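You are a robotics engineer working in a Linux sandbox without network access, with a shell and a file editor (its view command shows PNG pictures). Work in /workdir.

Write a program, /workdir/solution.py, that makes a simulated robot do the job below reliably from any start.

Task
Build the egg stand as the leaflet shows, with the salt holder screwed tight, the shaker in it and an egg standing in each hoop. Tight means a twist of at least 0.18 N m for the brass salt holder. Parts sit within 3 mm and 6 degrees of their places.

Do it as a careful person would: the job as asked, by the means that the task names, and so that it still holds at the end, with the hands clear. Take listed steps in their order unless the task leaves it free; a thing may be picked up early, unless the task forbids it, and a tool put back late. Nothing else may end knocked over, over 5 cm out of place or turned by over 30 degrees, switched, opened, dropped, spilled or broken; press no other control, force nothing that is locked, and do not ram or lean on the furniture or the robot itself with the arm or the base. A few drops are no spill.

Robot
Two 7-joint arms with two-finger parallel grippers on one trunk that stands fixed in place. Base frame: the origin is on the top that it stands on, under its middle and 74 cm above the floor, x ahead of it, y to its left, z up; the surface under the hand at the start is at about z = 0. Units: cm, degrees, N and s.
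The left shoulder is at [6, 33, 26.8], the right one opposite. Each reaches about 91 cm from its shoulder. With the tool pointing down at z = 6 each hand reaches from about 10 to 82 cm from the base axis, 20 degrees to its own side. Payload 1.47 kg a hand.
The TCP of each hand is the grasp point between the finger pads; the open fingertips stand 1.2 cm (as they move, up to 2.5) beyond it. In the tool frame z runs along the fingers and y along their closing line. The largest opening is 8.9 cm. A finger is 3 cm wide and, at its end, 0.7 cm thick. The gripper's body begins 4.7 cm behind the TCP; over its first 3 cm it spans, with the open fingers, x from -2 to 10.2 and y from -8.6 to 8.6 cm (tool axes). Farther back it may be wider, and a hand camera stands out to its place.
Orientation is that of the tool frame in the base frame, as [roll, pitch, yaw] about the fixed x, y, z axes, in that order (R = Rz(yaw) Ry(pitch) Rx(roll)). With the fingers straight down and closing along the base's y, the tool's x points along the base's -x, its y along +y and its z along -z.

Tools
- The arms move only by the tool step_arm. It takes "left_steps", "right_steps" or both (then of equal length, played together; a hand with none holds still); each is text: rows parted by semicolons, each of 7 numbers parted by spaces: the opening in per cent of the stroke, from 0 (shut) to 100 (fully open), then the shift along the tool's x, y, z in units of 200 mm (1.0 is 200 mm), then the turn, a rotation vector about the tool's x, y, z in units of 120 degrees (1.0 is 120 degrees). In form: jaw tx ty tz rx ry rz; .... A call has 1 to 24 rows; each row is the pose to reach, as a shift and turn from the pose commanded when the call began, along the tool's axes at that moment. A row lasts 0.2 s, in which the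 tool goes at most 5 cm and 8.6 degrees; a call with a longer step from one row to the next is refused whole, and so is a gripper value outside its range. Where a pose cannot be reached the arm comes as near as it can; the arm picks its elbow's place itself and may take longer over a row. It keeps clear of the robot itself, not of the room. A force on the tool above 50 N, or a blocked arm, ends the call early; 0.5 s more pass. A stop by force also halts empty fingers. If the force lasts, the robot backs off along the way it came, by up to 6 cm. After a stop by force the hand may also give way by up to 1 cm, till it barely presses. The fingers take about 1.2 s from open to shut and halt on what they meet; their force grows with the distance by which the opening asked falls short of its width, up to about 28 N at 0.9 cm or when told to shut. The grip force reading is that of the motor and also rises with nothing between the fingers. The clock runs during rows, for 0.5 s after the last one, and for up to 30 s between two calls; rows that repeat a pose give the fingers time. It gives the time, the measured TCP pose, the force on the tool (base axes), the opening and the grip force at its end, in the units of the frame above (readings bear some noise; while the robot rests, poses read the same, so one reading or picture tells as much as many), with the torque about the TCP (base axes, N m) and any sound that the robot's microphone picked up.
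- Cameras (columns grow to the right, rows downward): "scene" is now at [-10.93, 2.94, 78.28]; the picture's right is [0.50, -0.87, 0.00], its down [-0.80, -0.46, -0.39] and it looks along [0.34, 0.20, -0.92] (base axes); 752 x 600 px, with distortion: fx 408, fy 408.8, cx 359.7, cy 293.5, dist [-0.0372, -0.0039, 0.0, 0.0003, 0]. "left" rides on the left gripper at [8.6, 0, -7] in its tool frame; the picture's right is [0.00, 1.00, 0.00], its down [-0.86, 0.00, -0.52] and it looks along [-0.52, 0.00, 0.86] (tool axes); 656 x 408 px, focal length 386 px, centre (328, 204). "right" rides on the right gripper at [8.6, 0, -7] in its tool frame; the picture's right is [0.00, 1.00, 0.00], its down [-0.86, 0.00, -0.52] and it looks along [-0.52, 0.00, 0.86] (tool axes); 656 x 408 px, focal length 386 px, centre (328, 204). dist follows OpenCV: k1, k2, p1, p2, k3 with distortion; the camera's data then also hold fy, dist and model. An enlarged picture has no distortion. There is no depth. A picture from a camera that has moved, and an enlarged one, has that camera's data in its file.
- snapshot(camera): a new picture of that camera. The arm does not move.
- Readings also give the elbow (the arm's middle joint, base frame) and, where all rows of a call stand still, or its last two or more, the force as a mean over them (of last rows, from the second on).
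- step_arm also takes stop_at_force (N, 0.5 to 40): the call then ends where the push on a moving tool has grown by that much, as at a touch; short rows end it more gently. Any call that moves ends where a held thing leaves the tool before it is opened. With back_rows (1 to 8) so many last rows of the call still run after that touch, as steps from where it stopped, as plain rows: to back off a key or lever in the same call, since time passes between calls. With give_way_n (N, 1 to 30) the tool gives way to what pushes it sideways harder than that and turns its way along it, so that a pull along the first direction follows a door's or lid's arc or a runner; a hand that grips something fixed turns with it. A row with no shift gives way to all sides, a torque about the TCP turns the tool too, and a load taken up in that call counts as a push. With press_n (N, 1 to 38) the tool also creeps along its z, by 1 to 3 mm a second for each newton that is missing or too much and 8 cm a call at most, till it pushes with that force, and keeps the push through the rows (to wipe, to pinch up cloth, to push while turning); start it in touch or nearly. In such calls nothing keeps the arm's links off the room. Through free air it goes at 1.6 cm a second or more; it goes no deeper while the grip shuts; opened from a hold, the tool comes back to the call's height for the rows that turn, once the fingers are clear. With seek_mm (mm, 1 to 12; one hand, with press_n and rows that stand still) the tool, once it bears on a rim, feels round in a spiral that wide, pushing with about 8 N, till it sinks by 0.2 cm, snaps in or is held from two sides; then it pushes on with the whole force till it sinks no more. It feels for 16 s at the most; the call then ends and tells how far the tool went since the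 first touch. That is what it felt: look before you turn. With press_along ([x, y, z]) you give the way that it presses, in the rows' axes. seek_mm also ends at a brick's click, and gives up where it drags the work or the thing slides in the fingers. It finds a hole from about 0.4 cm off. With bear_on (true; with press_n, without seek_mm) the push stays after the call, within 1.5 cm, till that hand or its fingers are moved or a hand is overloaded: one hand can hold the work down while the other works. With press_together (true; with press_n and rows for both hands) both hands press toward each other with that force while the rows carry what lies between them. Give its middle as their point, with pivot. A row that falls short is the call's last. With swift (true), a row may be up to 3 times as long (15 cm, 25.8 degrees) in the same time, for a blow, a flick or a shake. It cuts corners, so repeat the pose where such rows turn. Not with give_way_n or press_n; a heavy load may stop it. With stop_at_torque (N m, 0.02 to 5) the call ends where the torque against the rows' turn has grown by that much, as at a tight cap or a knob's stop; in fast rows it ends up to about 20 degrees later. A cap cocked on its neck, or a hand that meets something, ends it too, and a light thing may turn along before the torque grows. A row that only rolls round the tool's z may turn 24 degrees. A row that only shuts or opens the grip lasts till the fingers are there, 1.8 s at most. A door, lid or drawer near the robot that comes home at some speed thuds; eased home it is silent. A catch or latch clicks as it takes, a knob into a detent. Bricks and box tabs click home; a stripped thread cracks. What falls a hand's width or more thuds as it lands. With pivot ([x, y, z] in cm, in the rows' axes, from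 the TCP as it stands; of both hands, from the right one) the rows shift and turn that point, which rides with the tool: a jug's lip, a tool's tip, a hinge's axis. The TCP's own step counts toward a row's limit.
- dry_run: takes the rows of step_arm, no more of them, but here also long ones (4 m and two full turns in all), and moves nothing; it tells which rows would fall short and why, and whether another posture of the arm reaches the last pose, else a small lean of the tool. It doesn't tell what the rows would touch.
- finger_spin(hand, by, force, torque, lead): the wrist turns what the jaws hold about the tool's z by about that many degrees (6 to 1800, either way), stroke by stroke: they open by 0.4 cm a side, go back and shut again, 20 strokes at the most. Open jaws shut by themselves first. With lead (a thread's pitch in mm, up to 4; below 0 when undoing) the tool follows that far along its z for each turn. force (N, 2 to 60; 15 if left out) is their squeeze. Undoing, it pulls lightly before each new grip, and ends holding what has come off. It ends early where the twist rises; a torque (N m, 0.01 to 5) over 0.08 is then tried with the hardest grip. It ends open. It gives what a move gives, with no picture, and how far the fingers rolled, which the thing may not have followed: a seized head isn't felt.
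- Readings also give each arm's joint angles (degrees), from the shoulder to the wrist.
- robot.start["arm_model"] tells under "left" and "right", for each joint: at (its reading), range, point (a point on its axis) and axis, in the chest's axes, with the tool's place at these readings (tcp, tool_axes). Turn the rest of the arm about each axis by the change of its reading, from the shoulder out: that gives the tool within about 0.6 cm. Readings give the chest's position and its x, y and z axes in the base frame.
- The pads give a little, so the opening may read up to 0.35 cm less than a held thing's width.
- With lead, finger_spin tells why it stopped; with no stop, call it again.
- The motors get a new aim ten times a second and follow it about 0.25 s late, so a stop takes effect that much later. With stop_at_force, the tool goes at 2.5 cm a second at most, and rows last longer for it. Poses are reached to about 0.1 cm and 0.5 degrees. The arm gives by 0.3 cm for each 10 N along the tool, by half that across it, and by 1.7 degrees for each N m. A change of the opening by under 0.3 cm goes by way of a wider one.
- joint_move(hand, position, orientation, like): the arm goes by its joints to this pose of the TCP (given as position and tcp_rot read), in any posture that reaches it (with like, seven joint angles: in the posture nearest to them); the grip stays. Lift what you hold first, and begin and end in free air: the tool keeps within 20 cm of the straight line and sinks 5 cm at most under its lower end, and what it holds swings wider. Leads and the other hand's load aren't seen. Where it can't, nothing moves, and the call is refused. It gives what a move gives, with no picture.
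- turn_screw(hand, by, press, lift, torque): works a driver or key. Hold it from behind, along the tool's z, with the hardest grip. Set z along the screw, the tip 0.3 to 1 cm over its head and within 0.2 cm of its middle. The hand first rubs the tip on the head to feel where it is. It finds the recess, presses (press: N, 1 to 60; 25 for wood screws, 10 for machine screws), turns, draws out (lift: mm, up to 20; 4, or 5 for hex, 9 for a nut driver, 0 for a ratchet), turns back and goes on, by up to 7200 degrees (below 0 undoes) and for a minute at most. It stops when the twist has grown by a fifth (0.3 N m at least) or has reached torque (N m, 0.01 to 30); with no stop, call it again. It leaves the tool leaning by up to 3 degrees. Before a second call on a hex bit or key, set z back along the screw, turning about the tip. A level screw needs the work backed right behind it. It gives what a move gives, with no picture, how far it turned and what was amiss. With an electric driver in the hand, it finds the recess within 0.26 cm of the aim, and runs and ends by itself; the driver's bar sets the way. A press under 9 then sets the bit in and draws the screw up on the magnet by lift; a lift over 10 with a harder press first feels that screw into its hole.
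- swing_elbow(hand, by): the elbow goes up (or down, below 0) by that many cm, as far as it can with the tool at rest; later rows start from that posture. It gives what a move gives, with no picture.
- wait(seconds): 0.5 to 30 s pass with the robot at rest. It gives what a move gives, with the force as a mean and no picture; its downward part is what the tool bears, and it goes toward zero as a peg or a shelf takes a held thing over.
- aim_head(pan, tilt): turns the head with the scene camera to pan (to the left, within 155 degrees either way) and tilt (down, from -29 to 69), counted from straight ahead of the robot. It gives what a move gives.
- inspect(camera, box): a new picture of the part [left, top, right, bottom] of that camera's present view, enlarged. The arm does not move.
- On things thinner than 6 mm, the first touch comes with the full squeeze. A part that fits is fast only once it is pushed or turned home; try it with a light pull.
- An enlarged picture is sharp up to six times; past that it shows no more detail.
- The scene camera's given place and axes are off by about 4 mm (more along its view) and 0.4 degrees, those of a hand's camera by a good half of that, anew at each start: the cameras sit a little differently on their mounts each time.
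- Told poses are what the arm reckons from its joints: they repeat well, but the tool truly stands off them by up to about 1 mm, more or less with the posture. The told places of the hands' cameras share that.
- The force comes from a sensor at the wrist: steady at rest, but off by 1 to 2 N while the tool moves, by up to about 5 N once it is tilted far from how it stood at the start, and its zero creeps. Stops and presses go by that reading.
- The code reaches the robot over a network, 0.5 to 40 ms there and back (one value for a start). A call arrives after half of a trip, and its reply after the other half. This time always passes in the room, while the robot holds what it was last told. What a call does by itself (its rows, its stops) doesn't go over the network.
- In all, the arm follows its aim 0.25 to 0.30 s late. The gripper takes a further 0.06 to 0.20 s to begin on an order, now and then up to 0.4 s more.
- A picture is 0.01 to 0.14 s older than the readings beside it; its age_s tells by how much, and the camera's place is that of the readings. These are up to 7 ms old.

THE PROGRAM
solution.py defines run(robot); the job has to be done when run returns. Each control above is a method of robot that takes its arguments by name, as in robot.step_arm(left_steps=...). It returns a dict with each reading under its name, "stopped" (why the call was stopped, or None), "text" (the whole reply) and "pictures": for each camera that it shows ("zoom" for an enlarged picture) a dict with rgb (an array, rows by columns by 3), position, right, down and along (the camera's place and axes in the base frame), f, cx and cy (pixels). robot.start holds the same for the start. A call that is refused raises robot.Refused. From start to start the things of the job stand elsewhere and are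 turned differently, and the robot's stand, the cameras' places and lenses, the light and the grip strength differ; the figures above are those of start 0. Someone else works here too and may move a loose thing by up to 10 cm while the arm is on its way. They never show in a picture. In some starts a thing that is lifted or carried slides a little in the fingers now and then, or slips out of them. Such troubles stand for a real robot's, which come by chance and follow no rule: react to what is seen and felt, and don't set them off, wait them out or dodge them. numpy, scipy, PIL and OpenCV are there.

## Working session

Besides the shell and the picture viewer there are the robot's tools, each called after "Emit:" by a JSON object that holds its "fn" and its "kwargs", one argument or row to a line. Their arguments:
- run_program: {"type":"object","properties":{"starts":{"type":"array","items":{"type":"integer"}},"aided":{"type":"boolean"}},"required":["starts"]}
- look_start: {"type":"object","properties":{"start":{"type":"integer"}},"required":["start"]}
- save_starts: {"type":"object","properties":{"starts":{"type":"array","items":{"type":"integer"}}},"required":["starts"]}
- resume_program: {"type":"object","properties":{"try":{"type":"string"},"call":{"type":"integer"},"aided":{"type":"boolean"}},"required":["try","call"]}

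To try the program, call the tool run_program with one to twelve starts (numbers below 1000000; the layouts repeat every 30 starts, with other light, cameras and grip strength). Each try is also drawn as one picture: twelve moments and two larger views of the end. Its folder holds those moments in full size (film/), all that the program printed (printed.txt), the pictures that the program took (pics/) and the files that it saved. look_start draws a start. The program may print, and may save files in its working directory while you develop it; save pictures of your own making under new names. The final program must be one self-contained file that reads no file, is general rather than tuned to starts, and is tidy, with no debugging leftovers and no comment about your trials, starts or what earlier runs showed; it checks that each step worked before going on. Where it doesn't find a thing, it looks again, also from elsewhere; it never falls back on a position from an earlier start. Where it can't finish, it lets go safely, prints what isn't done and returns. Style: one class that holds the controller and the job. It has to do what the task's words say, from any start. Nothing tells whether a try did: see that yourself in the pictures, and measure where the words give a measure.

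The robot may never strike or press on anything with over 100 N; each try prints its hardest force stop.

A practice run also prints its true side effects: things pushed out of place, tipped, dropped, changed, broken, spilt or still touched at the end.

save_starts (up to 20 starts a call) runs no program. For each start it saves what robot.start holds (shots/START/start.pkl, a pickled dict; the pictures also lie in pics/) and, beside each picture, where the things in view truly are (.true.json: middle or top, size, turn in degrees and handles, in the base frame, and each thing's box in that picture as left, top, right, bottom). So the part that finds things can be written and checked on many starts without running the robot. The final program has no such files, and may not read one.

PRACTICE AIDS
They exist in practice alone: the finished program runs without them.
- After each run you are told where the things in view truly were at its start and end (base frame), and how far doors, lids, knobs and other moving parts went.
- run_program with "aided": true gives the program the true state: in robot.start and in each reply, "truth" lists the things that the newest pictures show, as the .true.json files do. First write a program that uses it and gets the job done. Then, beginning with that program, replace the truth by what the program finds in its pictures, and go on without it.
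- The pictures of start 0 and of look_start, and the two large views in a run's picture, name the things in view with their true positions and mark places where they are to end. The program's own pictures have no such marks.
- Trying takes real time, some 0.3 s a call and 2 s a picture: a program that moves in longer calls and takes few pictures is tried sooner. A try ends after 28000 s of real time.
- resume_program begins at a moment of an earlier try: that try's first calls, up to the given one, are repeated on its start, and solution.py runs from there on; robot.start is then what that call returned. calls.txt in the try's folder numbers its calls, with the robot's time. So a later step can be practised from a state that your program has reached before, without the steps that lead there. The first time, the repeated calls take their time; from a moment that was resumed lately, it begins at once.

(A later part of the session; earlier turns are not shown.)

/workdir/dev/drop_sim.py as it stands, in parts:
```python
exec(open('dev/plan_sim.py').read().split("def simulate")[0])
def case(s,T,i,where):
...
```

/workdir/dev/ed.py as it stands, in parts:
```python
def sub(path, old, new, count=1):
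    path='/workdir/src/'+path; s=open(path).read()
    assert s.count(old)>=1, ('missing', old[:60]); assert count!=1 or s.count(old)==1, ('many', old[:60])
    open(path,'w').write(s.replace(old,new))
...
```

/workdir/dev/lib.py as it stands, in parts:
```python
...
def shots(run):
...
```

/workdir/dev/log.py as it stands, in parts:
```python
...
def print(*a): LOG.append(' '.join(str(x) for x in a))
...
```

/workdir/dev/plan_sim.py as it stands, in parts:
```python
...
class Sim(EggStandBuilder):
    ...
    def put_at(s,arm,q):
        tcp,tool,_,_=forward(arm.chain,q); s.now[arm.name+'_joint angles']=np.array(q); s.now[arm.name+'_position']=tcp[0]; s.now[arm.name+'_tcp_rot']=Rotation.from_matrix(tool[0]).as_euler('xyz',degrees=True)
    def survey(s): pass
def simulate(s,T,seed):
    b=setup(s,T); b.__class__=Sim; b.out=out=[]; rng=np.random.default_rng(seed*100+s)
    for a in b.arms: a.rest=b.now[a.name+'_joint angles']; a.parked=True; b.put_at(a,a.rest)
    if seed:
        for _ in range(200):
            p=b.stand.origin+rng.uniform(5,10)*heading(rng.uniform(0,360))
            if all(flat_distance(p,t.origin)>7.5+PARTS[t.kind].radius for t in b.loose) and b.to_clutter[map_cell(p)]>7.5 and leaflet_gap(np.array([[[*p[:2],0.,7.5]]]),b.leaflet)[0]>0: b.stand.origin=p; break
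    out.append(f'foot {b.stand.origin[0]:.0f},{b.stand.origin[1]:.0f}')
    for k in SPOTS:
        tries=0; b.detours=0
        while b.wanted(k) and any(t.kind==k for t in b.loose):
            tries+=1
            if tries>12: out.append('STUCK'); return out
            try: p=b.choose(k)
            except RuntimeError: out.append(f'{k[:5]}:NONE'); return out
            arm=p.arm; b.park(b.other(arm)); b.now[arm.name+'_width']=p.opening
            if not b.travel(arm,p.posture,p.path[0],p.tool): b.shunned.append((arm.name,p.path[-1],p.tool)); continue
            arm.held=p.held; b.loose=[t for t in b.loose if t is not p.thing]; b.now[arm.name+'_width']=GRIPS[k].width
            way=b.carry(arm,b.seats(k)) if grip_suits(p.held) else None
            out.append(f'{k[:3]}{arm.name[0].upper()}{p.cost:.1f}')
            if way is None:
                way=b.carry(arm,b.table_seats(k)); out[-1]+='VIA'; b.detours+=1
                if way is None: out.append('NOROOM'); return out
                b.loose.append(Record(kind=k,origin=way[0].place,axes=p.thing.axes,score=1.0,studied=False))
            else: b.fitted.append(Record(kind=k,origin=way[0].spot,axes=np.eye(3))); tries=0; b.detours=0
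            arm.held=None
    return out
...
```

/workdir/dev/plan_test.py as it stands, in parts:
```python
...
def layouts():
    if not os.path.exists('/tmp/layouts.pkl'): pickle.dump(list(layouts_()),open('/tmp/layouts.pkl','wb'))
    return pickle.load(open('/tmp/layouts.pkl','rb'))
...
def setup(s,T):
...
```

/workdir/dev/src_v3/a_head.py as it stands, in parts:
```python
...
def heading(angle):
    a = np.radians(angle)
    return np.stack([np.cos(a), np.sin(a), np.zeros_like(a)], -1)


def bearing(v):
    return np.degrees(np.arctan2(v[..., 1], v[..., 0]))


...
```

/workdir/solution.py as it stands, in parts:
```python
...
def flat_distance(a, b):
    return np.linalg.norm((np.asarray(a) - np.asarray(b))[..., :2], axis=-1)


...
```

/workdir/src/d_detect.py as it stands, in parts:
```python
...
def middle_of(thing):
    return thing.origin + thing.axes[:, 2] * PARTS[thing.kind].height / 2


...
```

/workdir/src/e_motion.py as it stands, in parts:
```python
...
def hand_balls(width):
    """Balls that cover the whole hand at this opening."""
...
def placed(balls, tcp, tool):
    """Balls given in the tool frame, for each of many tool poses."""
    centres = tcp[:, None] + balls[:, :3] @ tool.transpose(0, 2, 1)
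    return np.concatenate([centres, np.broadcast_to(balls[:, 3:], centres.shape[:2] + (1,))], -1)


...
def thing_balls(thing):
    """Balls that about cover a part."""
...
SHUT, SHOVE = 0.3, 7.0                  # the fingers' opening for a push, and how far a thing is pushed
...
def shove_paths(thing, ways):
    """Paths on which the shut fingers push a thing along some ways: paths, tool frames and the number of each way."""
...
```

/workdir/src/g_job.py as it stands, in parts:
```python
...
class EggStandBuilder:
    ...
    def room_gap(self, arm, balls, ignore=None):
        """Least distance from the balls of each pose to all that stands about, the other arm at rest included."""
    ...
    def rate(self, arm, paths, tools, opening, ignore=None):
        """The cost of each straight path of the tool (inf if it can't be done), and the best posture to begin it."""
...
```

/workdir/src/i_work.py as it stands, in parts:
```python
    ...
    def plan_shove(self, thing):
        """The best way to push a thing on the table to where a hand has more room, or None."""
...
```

```bash
cd /workdir; for s in 200 209 205 207 212 224; do echo == $s; grep "LOOK \(SHOVE\|FORCED\|DROP\)\|Setback\|STUDY\|refuted" runs/035_start$s/log.txt | cut -c1-190 | head -24; done
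```

```text
== 200
LOOK DROP black stem [28.72 -0.02  5.96]
Setback: the black stem slipped out of the fingers.
STUDY black stem [27.99 -2.85  1.01] tilt 90.0 err [-0.11  0.05 -0.09] truetilt 90 score 0.59
LOOK FORCED
LOOK SHOVE black stem [27.99 -2.85  1.01] tilt 90.0 err [-0.11  0.05 -0.09] truetilt 90 r 16.3 to [34.1   0.57] rel 180 tilt 0 axis 58 call 135
STUDY black stem [34.76  1.4   1.05] tilt 89.9 err [-0.04  0.2  -0.05] truetilt 90 score 0.62
LOOK SHOVE black stem [34.76  1.4   1.05] tilt 89.9 err [-0.04  0.2  -0.05] truetilt 90 r 8.4 to [38.26 -4.66] rel 180 tilt -30 axis 1 call 158
STUDY black stem [38.43 -4.58  0.99] tilt 89.8 err [ 0.03  0.22 -0.11] truetilt 90 score 0.62
LOOK DROP egg [28.57  3.99  6.02]
Setback: the egg slipped out of the fingers.
STUDY egg [27.95  5.13  2.1 ] tilt 93.3 err [-0.15  0.03 -0.1 ] truetilt 94 score 0.71
LOOK FORCED
LOOK SHOVE egg [27.95  5.13  2.1 ] tilt 93.3 err [-0.15  0.03 -0.1 ] truetilt 94 r 14.2 to [34.95  5.15] rel 180 tilt -30 axis 119 call 389
STUDY egg [18.99 11.11  2.15] tilt 85.4 err [-0.11  0.01 -0.05] truetilt 87 score 0.61
STUDY egg [32.81  7.62  2.21] tilt 86.9 err [-0.09  0.12  0.01] truetilt 90 score 0.45
Setback: the egg can't be taken where it was seen.
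Setback: the egg is not where it was seen.
STUDY egg [32.89  7.71  2.14] tilt 89.5 err [-0.01  0.21 -0.06] truetilt 90 score 0.53
Setback: the egg can't be taken where it was seen.
Setback: the egg was not to be seen.
STUDY egg [32.89  7.7   2.14] tilt 89.5 err [-0.01  0.2  -0.06] truetilt 90 score 0.54
Setback: the egg can't be taken where it was seen.
Setback: the egg was not to be seen.
Setback: the egg was not to be seen.
== 209
LOOK DROP shaker [ 21.44 -13.84   6.02]
Setback: the shaker slipped out of the fingers.
STUDY shaker [ 21.57 -13.69   1.62] tilt 89.6 err [-0.03  0.21  0.02] truetilt 90 score 0.84
LOOK FORCED
LOOK SHOVE shaker [ 21.57 -13.69   1.62] tilt 89.6 err [-0.03  0.21  0.02] truetilt 90 r 13.2 to [24.29 -7.24] rel 150 tilt -30 axis 83 call 217
Setback: the shaker can't be taken where it was seen.
Setback: the shaker can't be taken where it was seen.
Setback: the shaker can't be taken where it was seen.
Setback: the shaker can't be taken where it was seen.
Setback: the shaker was not to be seen.
Setback: the shaker was not to be seen.
Setback: the shaker is not where it was seen.
Setback: the shaker can't be taken where it was seen.
Setback: the shaker can't be taken where it was seen.
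Setback: the shaker can't be taken where it was seen.
== 205
LOOK DROP egg [ 25.68 -14.49   7.98]
Setback: the egg slipped out of the fingers.
STUDY egg [ 24.69 -13.99   2.23] tilt 92.8 err [-0.01  0.11  0.03] truetilt 93 score 0.79
LOOK FORCED
LOOK SHOVE egg [ 24.69 -13.99   2.23] tilt 92.8 err [-0.01  0.11  0.03] truetilt 93 r 13.1 to [29.01 -8.48] rel 150 tilt -15 axis 38 call 282
LOOK DROP egg [23.7   6.75  6.03]
Setback: the egg slipped out of the fingers.
STUDY egg [ 28.78 -13.95   2.23] tilt 88.9 err [-0.02  0.15  0.03] truetilt 89 score 0.70
LOOK FORCED
LOOK SHOVE egg [ 28.78 -13.95   2.23] tilt 88.9 err [-0.02  0.15  0.03] truetilt 89 r 10.9 to [31.34 -7.44] rel 150 tilt -15 axis 23 call 366
STUDY egg [ 31.19 -13.35   2.24] tilt 89.6 err [-0.01  0.15  0.04] truetilt 90 score 0.69
STUDY egg [ 30.13 -22.87   2.27] tilt 93.5 err [0.03 0.03 0.07] truetilt 94 score 0.76
STUDY egg [22.31  6.59  2.22] tilt 93.9 err [0.11 0.09 0.02] truetilt 94 score 0.75
== 207
LOOK DROP shaker [ 28.14 -22.35   5.97]
Setback: the shaker slipped out of the fingers.
STUDY shaker [ 27.61 -21.62   1.55] tilt 89.0 err [-0.19 -0.02 -0.05] truetilt 90 score 0.68
LOOK FORCED
LOOK SHOVE shaker [ 27.61 -21.62   1.55] tilt 89.0 err [-0.19 -0.02 -0.05] truetilt 90 r 13.3 to [ 32.15 -16.29] rel 180 tilt 15 axis 97 call 194
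STUDY shaker [ 30.95 -17.92   1.55] tilt 89.3 err [-0.25  0.08 -0.05] truetilt 90 score 0.55
LOOK SHOVE shaker [ 30.95 -17.92   1.55] tilt 89.3 err [-0.25  0.08 -0.05] truetilt 90 r 8.3 to [ 24.18 -16.11] rel 150 tilt 60 axis 28 call 221
STUDY shaker [ 24.48 -15.41   1.59] tilt 89.6 err [-0.02 -0.11 -0.01] truetilt 90 score 0.68
LOOK SHOVE shaker [ 24.48 -15.41   1.59] tilt 89.6 err [-0.02 -0.11 -0.01] truetilt 90 r 12.5 to [ 17.72 -13.6 ] rel 30 tilt -15 axis 36 call 252
STUDY shaker [ 17.75 -13.57   1.59] tilt 89.7 err [-0.15  0.03 -0.01] truetilt 90 score 0.75
LOOK DROP egg [ 26.52 -20.97   5.98]
Setback: the egg slipped out of the fingers.
STUDY egg [ 24.34 -22.37   2.22] tilt 93.7 err [-0.16  0.03  0.02] truetilt 94 score 0.73
LOOK FORCED
== 212
LOOK DROP shaker [31.88  4.76  6.04]
Setback: the shaker slipped out of the fingers.
STUDY shaker [32.56  3.81  1.62] tilt 89.9 err [ 0.06 -0.09  0.02] truetilt 90 score 0.75
LOOK FORCED
LOOK SHOVE shaker [32.56  3.81  1.62] tilt 89.9 err [ 0.06 -0.09  0.02] truetilt 90 r 14.8 to [33.73 10.71] rel 180 tilt -30 axis 108 call 195
STUDY shaker [33.51  9.91  1.55] tilt 90.6 err [-0.69  0.11 -0.05] truetilt 90 score 0.44
LOOK SHOVE shaker [33.51  9.91  1.55] tilt 90.6 err [-0.69  0.11 -0.05] truetilt 90 r 8.6 to [26.51  9.91] rel 180 tilt 30 axis 12 call 218
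STUDY shaker [26.57  9.89  1.59] tilt 90.1 err [ 0.07 -0.11 -0.01] truetilt 90 score 0.64
LOOK DROP egg [27.18  5.93  6.03]
Setback: the egg slipped out of the fingers.
STUDY egg [26.87  6.87  2.18] tilt 86.0 err [ 0.07 -0.13 -0.02] truetilt 86 score 0.75
LOOK FORCED
LOOK SHOVE egg [26.87  6.87  2.18] tilt 86.0 err [ 0.07 -0.13 -0.02] truetilt 86 r 14.0 to [30.94 12.56] rel 150 tilt -30 axis 173 call 431
STUDY egg [29.07 10.88  2.17] tilt 85.1 err [-0.03 -0.12 -0.03] truetilt 85 score 0.70
== 224
LOOK DROP egg [23.98  9.56  6.03]
Setback: the egg slipped out of the fingers.
STUDY egg [22.89  9.9   2.26] tilt 92.9 err [ 0.09 -0.    0.06] truetilt 94 score 0.82
LOOK FORCED
LOOK SHOVE egg [22.89  9.9   2.26] tilt 92.9 err [ 0.09 -0.    0.06] truetilt 94 r 15.2 to [29.75  8.55] rel 150 tilt 0 axis 169 call 229
STUDY egg [27.24  5.83  2.24] tilt 88.3 err [ 0.04 -0.07  0.04] truetilt 88 score 0.75
LOOK DROP egg [24.98  2.51  5.96]
Setback: the egg slipped out of the fingers.
STUDY egg [24.84  2.88  2.29] tilt 95.0 err [ 0.04 -0.02  0.09] truetilt 95 score 0.82
LOOK FORCED
LOOK SHOVE egg [24.84  2.88  2.29] tilt 95.0 err [ 0.04 -0.02  0.09] truetilt 95 r 13.6 to [31.51  5.  ] rel 150 tilt -30 axis 103 call 385
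STUDY egg [35.84 36.14  3.6 ] tilt 3.2 err [ 0.04 -0.06  0.1 ] truetilt 3 score 0.96
STUDY egg [29.38  5.2   2.27] tilt 90.2 err [-0.02  0.    0.07] truetilt 90 score 0.67
LOOK SHOVE egg [29.38  5.2   2.27] tilt 90.2 err [-0.02  0.    0.07] truetilt 90 r 8.6 to [25.88 11.26] rel 150 tilt 45 axis 1 call 483
STUDY egg [26.55 11.15  2.21] tilt 93.7 err [ 0.15 -0.05  0.01] truetilt 94 score 0.72
```

```bash
cd /workdir && grep -n "noted" runs/035_start209/log.txt | sed -n 3,8p | cut -c1-250; cat > dev/why209.py <<'EOF'
exec(open('dev/plan_sim.py').read().split("def simulate")[0])
T=dict(layouts())[209%30]; b=setup(209%30,T); b.__class__=Sim; b.out=[]
for a in b.arms: a.rest=b.now[a.name+'_joint angles']; a.parked=True; b.put_at(a,a.rest)
S=shots('035_start209'); v=[v for v in S if v.d.n>235 and any(t.kind=='shaker' for t in v.d.loose)][0]
b.stand=v.d.stand; b.fitted=v.d.fitted; b.loose=[Record(**vars(t),score=0.7,studied=True) for t in v.d.loose]
t=[t for t in b.loose if t.kind=='shaker'][0]; print(v.d.n,middle_of(t),t.axes[:,2],b.stand.origin,bearing(b.stand.axes[:,0]))
ways, arm = heading(np.arange(0.0, 360.0, 15.0)), b.arms[0]
shifts = np.linspace(0.0, SHOVE + 1.0, 5)[:, None, None, None] * np.pad(ways, ((0, 0), (0, 1)))[:, None]
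gaps = np.array([b.room_gap(arm, thing_balls(t) + [0, 0, 0.5, 0] + shift, t) for shift in shifts])
free = np.flatnonzero(gaps.min(0) > gaps[0] - 0.3); print(free*15, gaps[0,0], gaps.min(0).round(1))
paths, tools, index = shove_paths(t, ways[free])
balls = placed(hand_balls(SHUT), paths.reshape(-1, 3), np.repeat(tools, paths.shape[1], 0))
gap = b.room_gap(arm, balls, t).reshape(len(paths), -1)
for i in np.argsort(-gap.min(1))[:8]: print(free[index[i]]*15, tools[i][:,2], gap[i].round(1))
for a in b.arms: print(np.sort(b.rate(a,paths,tools,SHUT,ignore=t)[0])[:4])
print(b.plan_shove(t))
EOF
python3 dev/why209.py
```

```text
153:noted shake 22,-14 1.07 t90 | egg 9,1 0.89 | egg 32,34 0.88 | egg 15,-8 0.87 | egg 39,-8 0.78 | egg 42,14 0.77 | egg 39,6 0.73
167:noted egg 9,1 0.89 | egg 32,34 0.88 | shake 24,-9 0.85 t90 | egg 15,-8 0.81 | egg 39,-8 0.78 | egg 42,14 0.77 | egg 39,6 0.73
172:noted egg 9,1 0.89 | egg 32,34 0.88 | egg 39,-8 0.78 | egg 42,14 0.77 | egg 15,-8 0.76 | egg 39,6 0.73 | shake 24,-10 0.59 t90
177:noted egg 9,1 0.89 | egg 32,34 0.88 | egg 39,-8 0.78 | egg 42,14 0.77 | egg 15,-8 0.76 | egg 39,6 0.73 | shake 11,30 0.68 t90
185:noted egg 9,1 0.89 | egg 32,34 0.88 | egg 39,-8 0.78 | egg 42,14 0.77 | egg 15,-8 0.76 | egg 39,6 0.73
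189:noted egg 39,-8 0.91 | egg 32,34 0.89 | egg 39,6 0.79 | egg 15,-8 0.78 | egg 9,1 0.78 | egg 42,14 0.73 | shake 24,-10 0.54 t90
367 [33.623 23.95   1.6  ] [-1.     0.009 -0.   ] [26.661 -1.681 -0.064] 76.1941238807877
[  0  15  30  45  60  75  90 105 120 135 150 165 180 195 210 225 240 255 270 285 300 315 330 345] -1.7600000000000002 [-1.8 -1.8 -1.8 -1.8 -1.8 -1.8 -1.8 -1.8 -1.8 -1.8 -1.8 -1.8 -1.8 -1.8 -1.8 -1.8 -1.8 -1.8 -1.8 -1.8 -1.8 -1.8 -1.8 -1.8]
180 [-0.    -0.5   -0.866] [7.7 7.4 5.3 2.9 1.7 1.4 1.4 1.4 1.4 1.4]
0 [-0.    -0.5   -0.866] [6.1 6.  5.2 2.7 1.4 1.4 1.4 1.4 1.4 1.4]
135 [ 0.  0. -1.] [6.2 5.  4.3 2.8 1.3 1.3 1.3 1.3 1.3 1.3]
30 [ 0.  0. -1.] [9.3 7.1 5.  2.8 1.3 1.3 1.3 1.3 1.3 1.3]
330 [ 0.  0. -1.] [6.2 5.1 4.5 2.9 1.4 1.3 1.3 1.3 1.3 1.3]
75 [ 0.  0. -1.] [8.8 7.1 5.  2.8 1.3 1.3 1.3 1.3 1.3 1.5]
345 [ 0.  0. -1.] [7.6 6.7 5.  2.8 1.3 1.3 1.3 1.3 1.3 1.3]
300 [ 0.  0. -1.] [4.9 3.5 2.8 2.4 2.  1.4 1.3 1.3 1.3 1.3]
[0.596 0.604 0.635 0.663]
[0.5 0.5 0.5 0.5]
None
```

```bash
cd /workdir && ls src dev && grep -n "doubtful\|self.lost" src/*.py
```

```text
dev:
base.py
bundle.py
collect.py
d0.txt
d1.txt
drop2.py
drop3.py
drop_sim.py
ed.py
eggstat.py
expo.py
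f.sh
final_v1.py
final_v2.py
final_v3.py
follow.py
holder_sim.py
inhand.py
inhand2.py
inhand3.py
kin.py
lib.py
log.py
mont.py
plan_sim.py
plan_test.py
sabotage.py
sabotage2.py
sabotage3.py
selfcol.py
shape_data.py
src_v1
src_v2
src_v3
sum.py
t1.py
t10.py
t11.py
t12.py
t13.py
t14.py
t15.py
t16.py
t17.py
t18.py
t2.py
t20.py
t21.py
t22.py
t23.py
t3.py
t4.py
t5.py
t6.py
t6.sh
t7.py
t8.py
t9.py
v180.py
v355.py
v355b.py
vis0.py
why209.py

src:
a_head.py
b_shapes.py
c_vision.py
d_detect.py
e_motion.py
g_job.py
h_look.py
i_work.py
src/g_job.py:43:        self.lost = None        # the part that slipped out of a hand, where it did so
src/g_job.py:59:            self.lost, arm.held, arm.aim = from_frame(arm.held, *self.pose(arm)), None, None
src/g_job.py:60:            self.doubt = self.lost.origin
src/g_job.py:61:            raise RuntimeError(f"the {self.lost.kind} slipped out of the fingers")
src/h_look.py:147:            if self.lost is not None and self.lost.kind == thing.kind:
src/h_look.py:148:                thing.score += 0.15 * (flat_distance(middle_of(thing), self.lost.origin) < 14.0)
src/i_work.py:78:        doubtful = thing.studied and thing.score < (0.6 if self.lost is None else 0.4)
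src/i_work.py:79:        if len(free) == 0 or middle_of(thing)[2] > 3.5 or doubtful:
src/i_work.py:217:        arm.held, arm.puts, self.doubt, self.lost = held, 0, None, None
```

```bash
cd /workdir && sed -n 40,135p src/i_work.py; sed -n 120,175p src/h_look.py
```

```text
    def grips(self, thing, suits):
        """All ways to grip a thing that are in reach and that suit, the easiest first."""
        options = []
        for pose in [thing] + [flipped(thing)] * ("stem" in thing.kind and tilt_of(thing) > 60.0):
            tools = grip_frames(pose)
            paths = approach_paths(grip_places(pose, tools), tools)
            helds = [in_frame(pose, path[-1], tool) for path, tool in zip(paths, tools)]
            good = np.flatnonzero([suits(held) and clear for held, clear in zip(helds, self.lifts_clear(pose, paths))])
            for arm, (margin, extra) in product(self.arms, OPENINGS) if len(good) else ():
                opening = GRIPS[thing.kind].width + margin
                costs, postures = self.rate(arm, paths[good], tools[good], opening, ignore=thing)
                costs += angle_between(-tools[good, :, 2], UP) / 30 + ramp(tools[good, 2, 0], 0.0, -0.5) / 2
                options += [Record(arm=arm, thing=thing, pose=pose, held=helds[i], path=paths[i], tool=tools[i],
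                                   opening=opening, posture=posture, cost=cost + extra + 0.4 * arm.parked)
                            for i, cost, posture in zip(good, costs, postures) if np.isfinite(cost)]
        return sorted(options, key=lambda option: option.cost)

    def plan(self, thing, seats, suits):
        """The best way to take a thing so that it can be put on one of the seats, or None."""
        best, placing = None, {}
        for option in self.grips(thing, suits) if seats else ():
            if best is not None and option.cost + 0.3 > best.cost:
                break
            key = (option.arm.name, *np.round(8 * option.held.axes[:, 2]))
            if key not in placing:
                placing[key] = min(self.rate_placing(option.arm, option.held, seat)[2].min() for seat in seats)
            option.cost += placing[key] + min(steepness(option.held), 90.0) / 90
            if np.isfinite(option.cost) and (best is None or option.cost < best.cost):
                best = option
        return best

    def plan_shove(self, thing):
        """The best way to push a thing on the table to where a hand has more room, or None."""
        ways, arm = heading(np.arange(0.0, 360.0, 15.0)), self.arms[0]
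        shifts = np.linspace(0.0, SHOVE + 1.0, 5)[:, None, None, None] * np.pad(ways, ((0, 0), (0, 1)))[:, None]
        gaps = np.array([self.room_gap(arm, thing_balls(thing) + [0, 0, 0.5, 0] + shift, thing) for shift in shifts])
        cramped = -self.room_gap(arm, [*middle_of(thing)[:2], 9.5, 9.0] + shifts[-1], thing)
        free = np.flatnonzero(gaps.min(0) > gaps[0] - 0.3)
        doubtful = thing.studied and thing.score < (0.6 if self.lost is None else 0.4)
        if len(free) == 0 or middle_of(thing)[2] > 3.5 or doubtful:
            return None
        paths, tools, index = shove_paths(thing, ways[free])
        extra = 10.0 + cramped[free][index] + 2.0 * np.abs(np.sum(ways[free][index] * tools[:, :, 0], 1))
        extra[self.to_clutter[map_cell(paths[:, 4:])].min(1) < 2.0] = np.inf
        plans = [Record(arm=arm, thing=thing, pose=thing, held=None, path=path, tool=tool, opening=SHUT,
                        posture=posture, cost=cost + more) for arm in self.arms for path, tool, more, cost, posture
                 in zip(paths, tools, extra, *self.rate(arm, paths, tools, SHUT, ignore=thing)) if cost + more < np.inf]
        return min(plans, key=lambda plan: plan.cost, default=None)

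    def urgency(self, thing):
        """How soon a part should be taken: one that sits badly first, then those that the stand may come to block."""
        if middle_of(thing)[2] > 5.0:
            return 9.0
        return 3.0 * float(ramp(flat_distance(thing.origin, self.stand.origin), 19.0, 14.0)) * (thing.kind == "egg")

    def plan_detour(self, things, suits, cost):
        """A way to set one of some things down at a better place on the table, as a list of one plan or none."""
        for thing in things:
            plan = self.plan(thing, self.table_seats(thing.kind), suits)
            if plan is not None:
                plan.cost += cost
                return [plan]
        return []

    def choose(self, kind):
        """A plan for a part of this kind: to the stand if that is easy, else to stand, lay or push it elsewhere."""
        things = sorted((t for t in self.loose if t.kind == kind), key=lambda t: -t.score - self.urgency(t))
        if not things:
            self.survey()
            raise RuntimeError(f"the {kind} was not to be seen")
        plans = []
        for thing in things:
            plans += filter(None, [self.plan(thing, self.seats(kind, thing), grip_suits)])
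            if plans and plans[-1].cost < 5.0 + self.urgency(plans[-1].thing):
                return plans[-1]
        if all(plan.cost > 9.0 + 3.0 * self.detours for plan in plans):
            plans += self.plan_detour(things, can_stand, 4.0)
        if all(plan.cost > 14.0 + 3.0 * self.detours for plan in plans):
            plans += self.plan_detour(things, lambda held: not can_stand(held), 5.0)
        if all(plan.cost > 14.0 + 3.0 * self.detours for plan in plans):
            plans += filter(None, map(self.plan_shove, things))
        if not plans:
            self.refute(things[0], "can't be taken where it was seen")
        return min(plans, key=lambda plan: plan.cost)

    # ------------------------------------------------------------ picking

    def refute(self, thing, why="is not where it was seen"):
        """Drops a sighting and asks for another look at its place."""
        self.loose = [other for other in self.loose if other is not thing]
        self.refuted.append(thing)
        self.doubt = middle_of(thing)
        raise RuntimeError(f"the {thing.kind} {why}")

    def study(self, thing):
        """Finds from close by how a thing lies or leans."""

    def near_parts(self, reach):
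        """Where the map is within reach of some part of the job."""
        return np.any([flat_distance(MAP, middle_of(t)) < PARTS[t.kind].radius + reach for t in self.things()], 0)

    def clear_tall(self):
        """Takes what lies near the job's parts off the map of tall things."""
        self.tall = ndimage.binary_opening(self.tall & ~self.near_parts(14.0), iterations=8)
        self.to_tall = np.full(MAP.shape[:2], 99.0)
        if self.tall.any():
            self.to_tall = MAP_CELL * ndimage.distance_transform_edt(~self.tall)

    def wanted(self, kind):
        """How many parts of a kind are not on the stand yet."""
        return len(SPOTS[kind]) - sum(thing.kind == kind for thing in self.fitted)

    def unseen(self):
        """Whether some part is neither on the stand, nor in a hand, nor known to lie about."""
        known = [thing.kind for thing in self.loose + [arm.held for arm in self.arms] if thing is not None]
        return any(known.count(kind) < self.wanted(kind) for kind in SPOTS)

    def note_things(self, views, kept=(), least=0.3):
        """Renews the list of loose parts from some views, besides those kept."""
        for view in views:
            blank_out(view, [thing for thing in self.on_stand() if thing.kind != "carrier"])
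        found = find_things(views, [kind for kind in SPOTS if self.wanted(kind)], self.leaflet)
        for thing in found:
            if self.lost is not None and self.lost.kind == thing.kind:
                thing.score += 0.15 * (flat_distance(middle_of(thing), self.lost.origin) < 14.0)
            thing.score *= 0.8 ** sum(other.kind == thing.kind and overlap(thing, other) for other in self.refuted)
        found = [thing for thing in found if thing.score > least and not any(overlap(thing, other) for other in kept)]
        self.loose = []
        for thing in sorted([*kept, *found], key=lambda thing: -thing.score):
            if thing.score > 0.65 or sum(other.kind == thing.kind for other in self.loose) < self.wanted(thing.kind):
                self.loose.append(thing)

    def survey(self, views=()):
        """Looks over the whole table again."""
        views = [*views, *self.overview()]
        self.find_stand(views)
        self.note_things(views, [thing for thing in self.loose if middle_of(thing)[2] > 5.0])
        self.clear_tall()

    def look_again(self, kind):
        """Looks from several sides at the place in doubt, and over the table if a part stays unseen."""
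        place, self.doubt = self.doubt * [1, 1, 0], None
        holding = any(arm.held is not None for arm in self.arms)
        views = self.views_of(place, 38.0, [10.0, 20.0, 31.0])
        if flat_distance(place, self.stand.origin) < 20.0 and self.find_stand(views) and not holding:
            self.loose = [thing for thing in self.loose if middle_of(thing)[2] < 5.0]
            for seat in self.seats(kind):
                self.review(views, kind, seat.spot)
        if not holding:
            kept = [t for t in self.loose if flat_distance(middle_of(t), place) > 14.0 or middle_of(t)[2] > 5.0]
            self.note_things(views, kept, least=0.55)
            self.clear_tall()
```

```bash
cd /workdir && diff -r dev/src_v3 src; cat dev/ed.py
```

```text
diff -r dev/src_v3/d_detect.py src/d_detect.py
46c46,49
<     table = ramp(np.abs(hue), 0.06, 0.03) * ramp(yellow, -0.22, -0.13) * ramp(yellow, 0.28, 0.16)
---
>     # Where glare cuts off the red, a pixel may be either wood or shell.
>     glare = ramp(cv2.GaussianBlur(view.rgb[..., 0].astype(np.float32), (0, 0), 1.0), 246.0, 252.0)
>     table = np.maximum(ramp(np.abs(hue), 0.06, 0.03), glare) * ramp(yellow, -0.22, -0.13) * ramp(yellow, 0.28, 0.16)
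>     pink = np.maximum(ramp(hue, 0.025, 0.06) * ramp(hue, 0.3, 0.2), 0.45 * glare)
52c55
<         "shell": ramp(hue, 0.025, 0.06) * ramp(hue, 0.3, 0.2) * ramp(yellow, -0.25, -0.15) * ramp(light, -1.2, -0.8),
---
>         "shell": pink * ramp(yellow, -0.25, -0.15) * ramp(light, -1.2, -0.8),
diff -r dev/src_v3/e_motion.py src/e_motion.py
141,142c141,142
<         hoops = thing.origin + HOOP_PLACES @ thing.axes.T
<         return [column(thing.origin, 1.3, z + part.height)] + [column(p, HOOP_OUTER, p[2] + HOOP_HEIGHT) for p in hoops]
---
>         hoops = [column(p, HOOP_OUTER, z + HOOP_HEIGHT, z - 0.5) for p in thing.origin + HOOP_PLACES @ thing.axes.T]
>         return [column(thing.origin, 1.3, z + part.height)] + hoops
144c144
<         return [column(p, r, p[2] + r, rounding=r) for *p, r in thing_balls(thing)]
---
>         return [column(p, r, p[2] + r, p[2] - r if z > 3.0 else -5.0, r) for *p, r in thing_balls(thing)]
diff -r dev/src_v3/g_job.py src/g_job.py
42a43
>         self.lost = None        # the part that slipped out of a hand, where it did so
58,60c59,61
<             lost, arm.held, arm.aim = from_frame(arm.held, *self.pose(arm)), None, None
<             self.doubt = lost.origin
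<             raise RuntimeError(f"the {lost.kind} slipped out of the fingers")
---
>             self.lost, arm.held, arm.aim = from_frame(arm.held, *self.pose(arm)), None, None
>             self.doubt = self.lost.origin
>             raise RuntimeError(f"the {self.lost.kind} slipped out of the fingers")
diff -r dev/src_v3/h_look.py src/h_look.py
146a147,148
>             if self.lost is not None and self.lost.kind == thing.kind:
>                 thing.score += 0.15 * (flat_distance(middle_of(thing), self.lost.origin) < 14.0)
diff -r dev/src_v3/i_work.py src/i_work.py
32a33,39
>     def lifts_clear(self, thing, paths):
>         """Whether a thing on the table keeps clear of the hoops and their eggs, when lifted back along each path."""
>         shifts = np.pad(paths[:, :-1] - paths[:, -1:], ((0, 0), (0, 0), (0, 1)))
>         balls = np.concatenate([ball + shifts for ball in thing_balls(thing)], 1)
>         columns = [c for part in self.on_stand() if middle_of(thing)[2] < 5.0 for c in thing_columns(part)]
>         return column_gap(balls, columns) > -0.3 if len(paths) else np.zeros(0, bool)
> 
40c47
<             good = np.flatnonzero([suits(held) for held in helds])
---
>             good = np.flatnonzero([suits(held) and clear for held, clear in zip(helds, self.lifts_clear(pose, paths))])
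71c78,79
<         if len(free) == 0 or middle_of(thing)[2] > 3.5 or (thing.studied and thing.score < 0.6):
---
>         doubtful = thing.studied and thing.score < (0.6 if self.lost is None else 0.4)
>         if len(free) == 0 or middle_of(thing)[2] > 3.5 or doubtful:
209c217
<         arm.held, arm.puts, self.doubt = held, 0, None
---
>         arm.held, arm.puts, self.doubt, self.lost = held, 0, None, None
330a339,340
>         # The fingertips may reach a hoop just before the egg does; a stem that is on the rod slides home by itself.
>         slack = 0.12 * (kind == "egg") + 0.3 * ("stem" in kind)
332,334c342,343
<             self.ease_down(arm, seat, home + 0.6, home + 0.9, 0.4, 10.0 if kind in ON_ROD else 6.0)
<         # The fingertips may reach a hoop just before the egg does.
<         self.ease_down(arm, seat, home - 0.5, home + 0.3, 0.08, 5.0 if kind in ON_ROD else 2.0, 0.12 * (kind == "egg"))
---
>             self.ease_down(arm, seat, home + 0.6, home + 0.9, 0.4, 10.0 if kind in ON_ROD else 6.0, slack)
>         self.ease_down(arm, seat, home - 0.5, home + 0.3, 0.08, 5.0 if kind in ON_ROD else 2.0, slack)
def sub(path, old, new, count=1):
    path='/workdir/src/'+path; s=open(path).read()
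    assert s.count(old)>=1, ('missing', old[:60]); assert count!=1 or s.count(old)==1, ('many', old[:60])
    open(path,'w').write(s.replace(old,new))
def between(path, start, end, new):
    path='/workdir/src/'+path; s=open(path).read()
    a=s.index(start); b=s.index(end,a+1); assert s.count(start)==1
    open(path,'w').write(s[:a]+new+s[b:])
```

```bash
cd /workdir && python3 - <<'EOF'
exec(open('dev/ed.py').read())
sub('i_work.py',"""        doubtful = thing.studied and thing.score < (0.6 if self.lost is None else 0.4)
""","""        half_hidden = flat_distance(middle_of(thing), self.stand.origin) < 12.0
        doubtful = thing.studied and thing.score < (0.4 if half_hidden else 0.6)
""")
EOF
cat src/*.py > solution.py && cp solution.py dev/final_v4.py && rm -rf dev/src_v4 && cp -r src dev/src_v4
python3 -c "import ast;ast.parse(open('solution.py').read())"; awk 'length>120' solution.py | wc -l; wc solution.py; grep -n "open(\|truth\|sabot\|pickle\|imwrite\|start [0-9]\|trial" solution.py; python3 -m pyflakes solution.py 2>&1 | head
```

```text
0
  2022  13133 107289 solution.py
python3.13: No module named pyflakes
```

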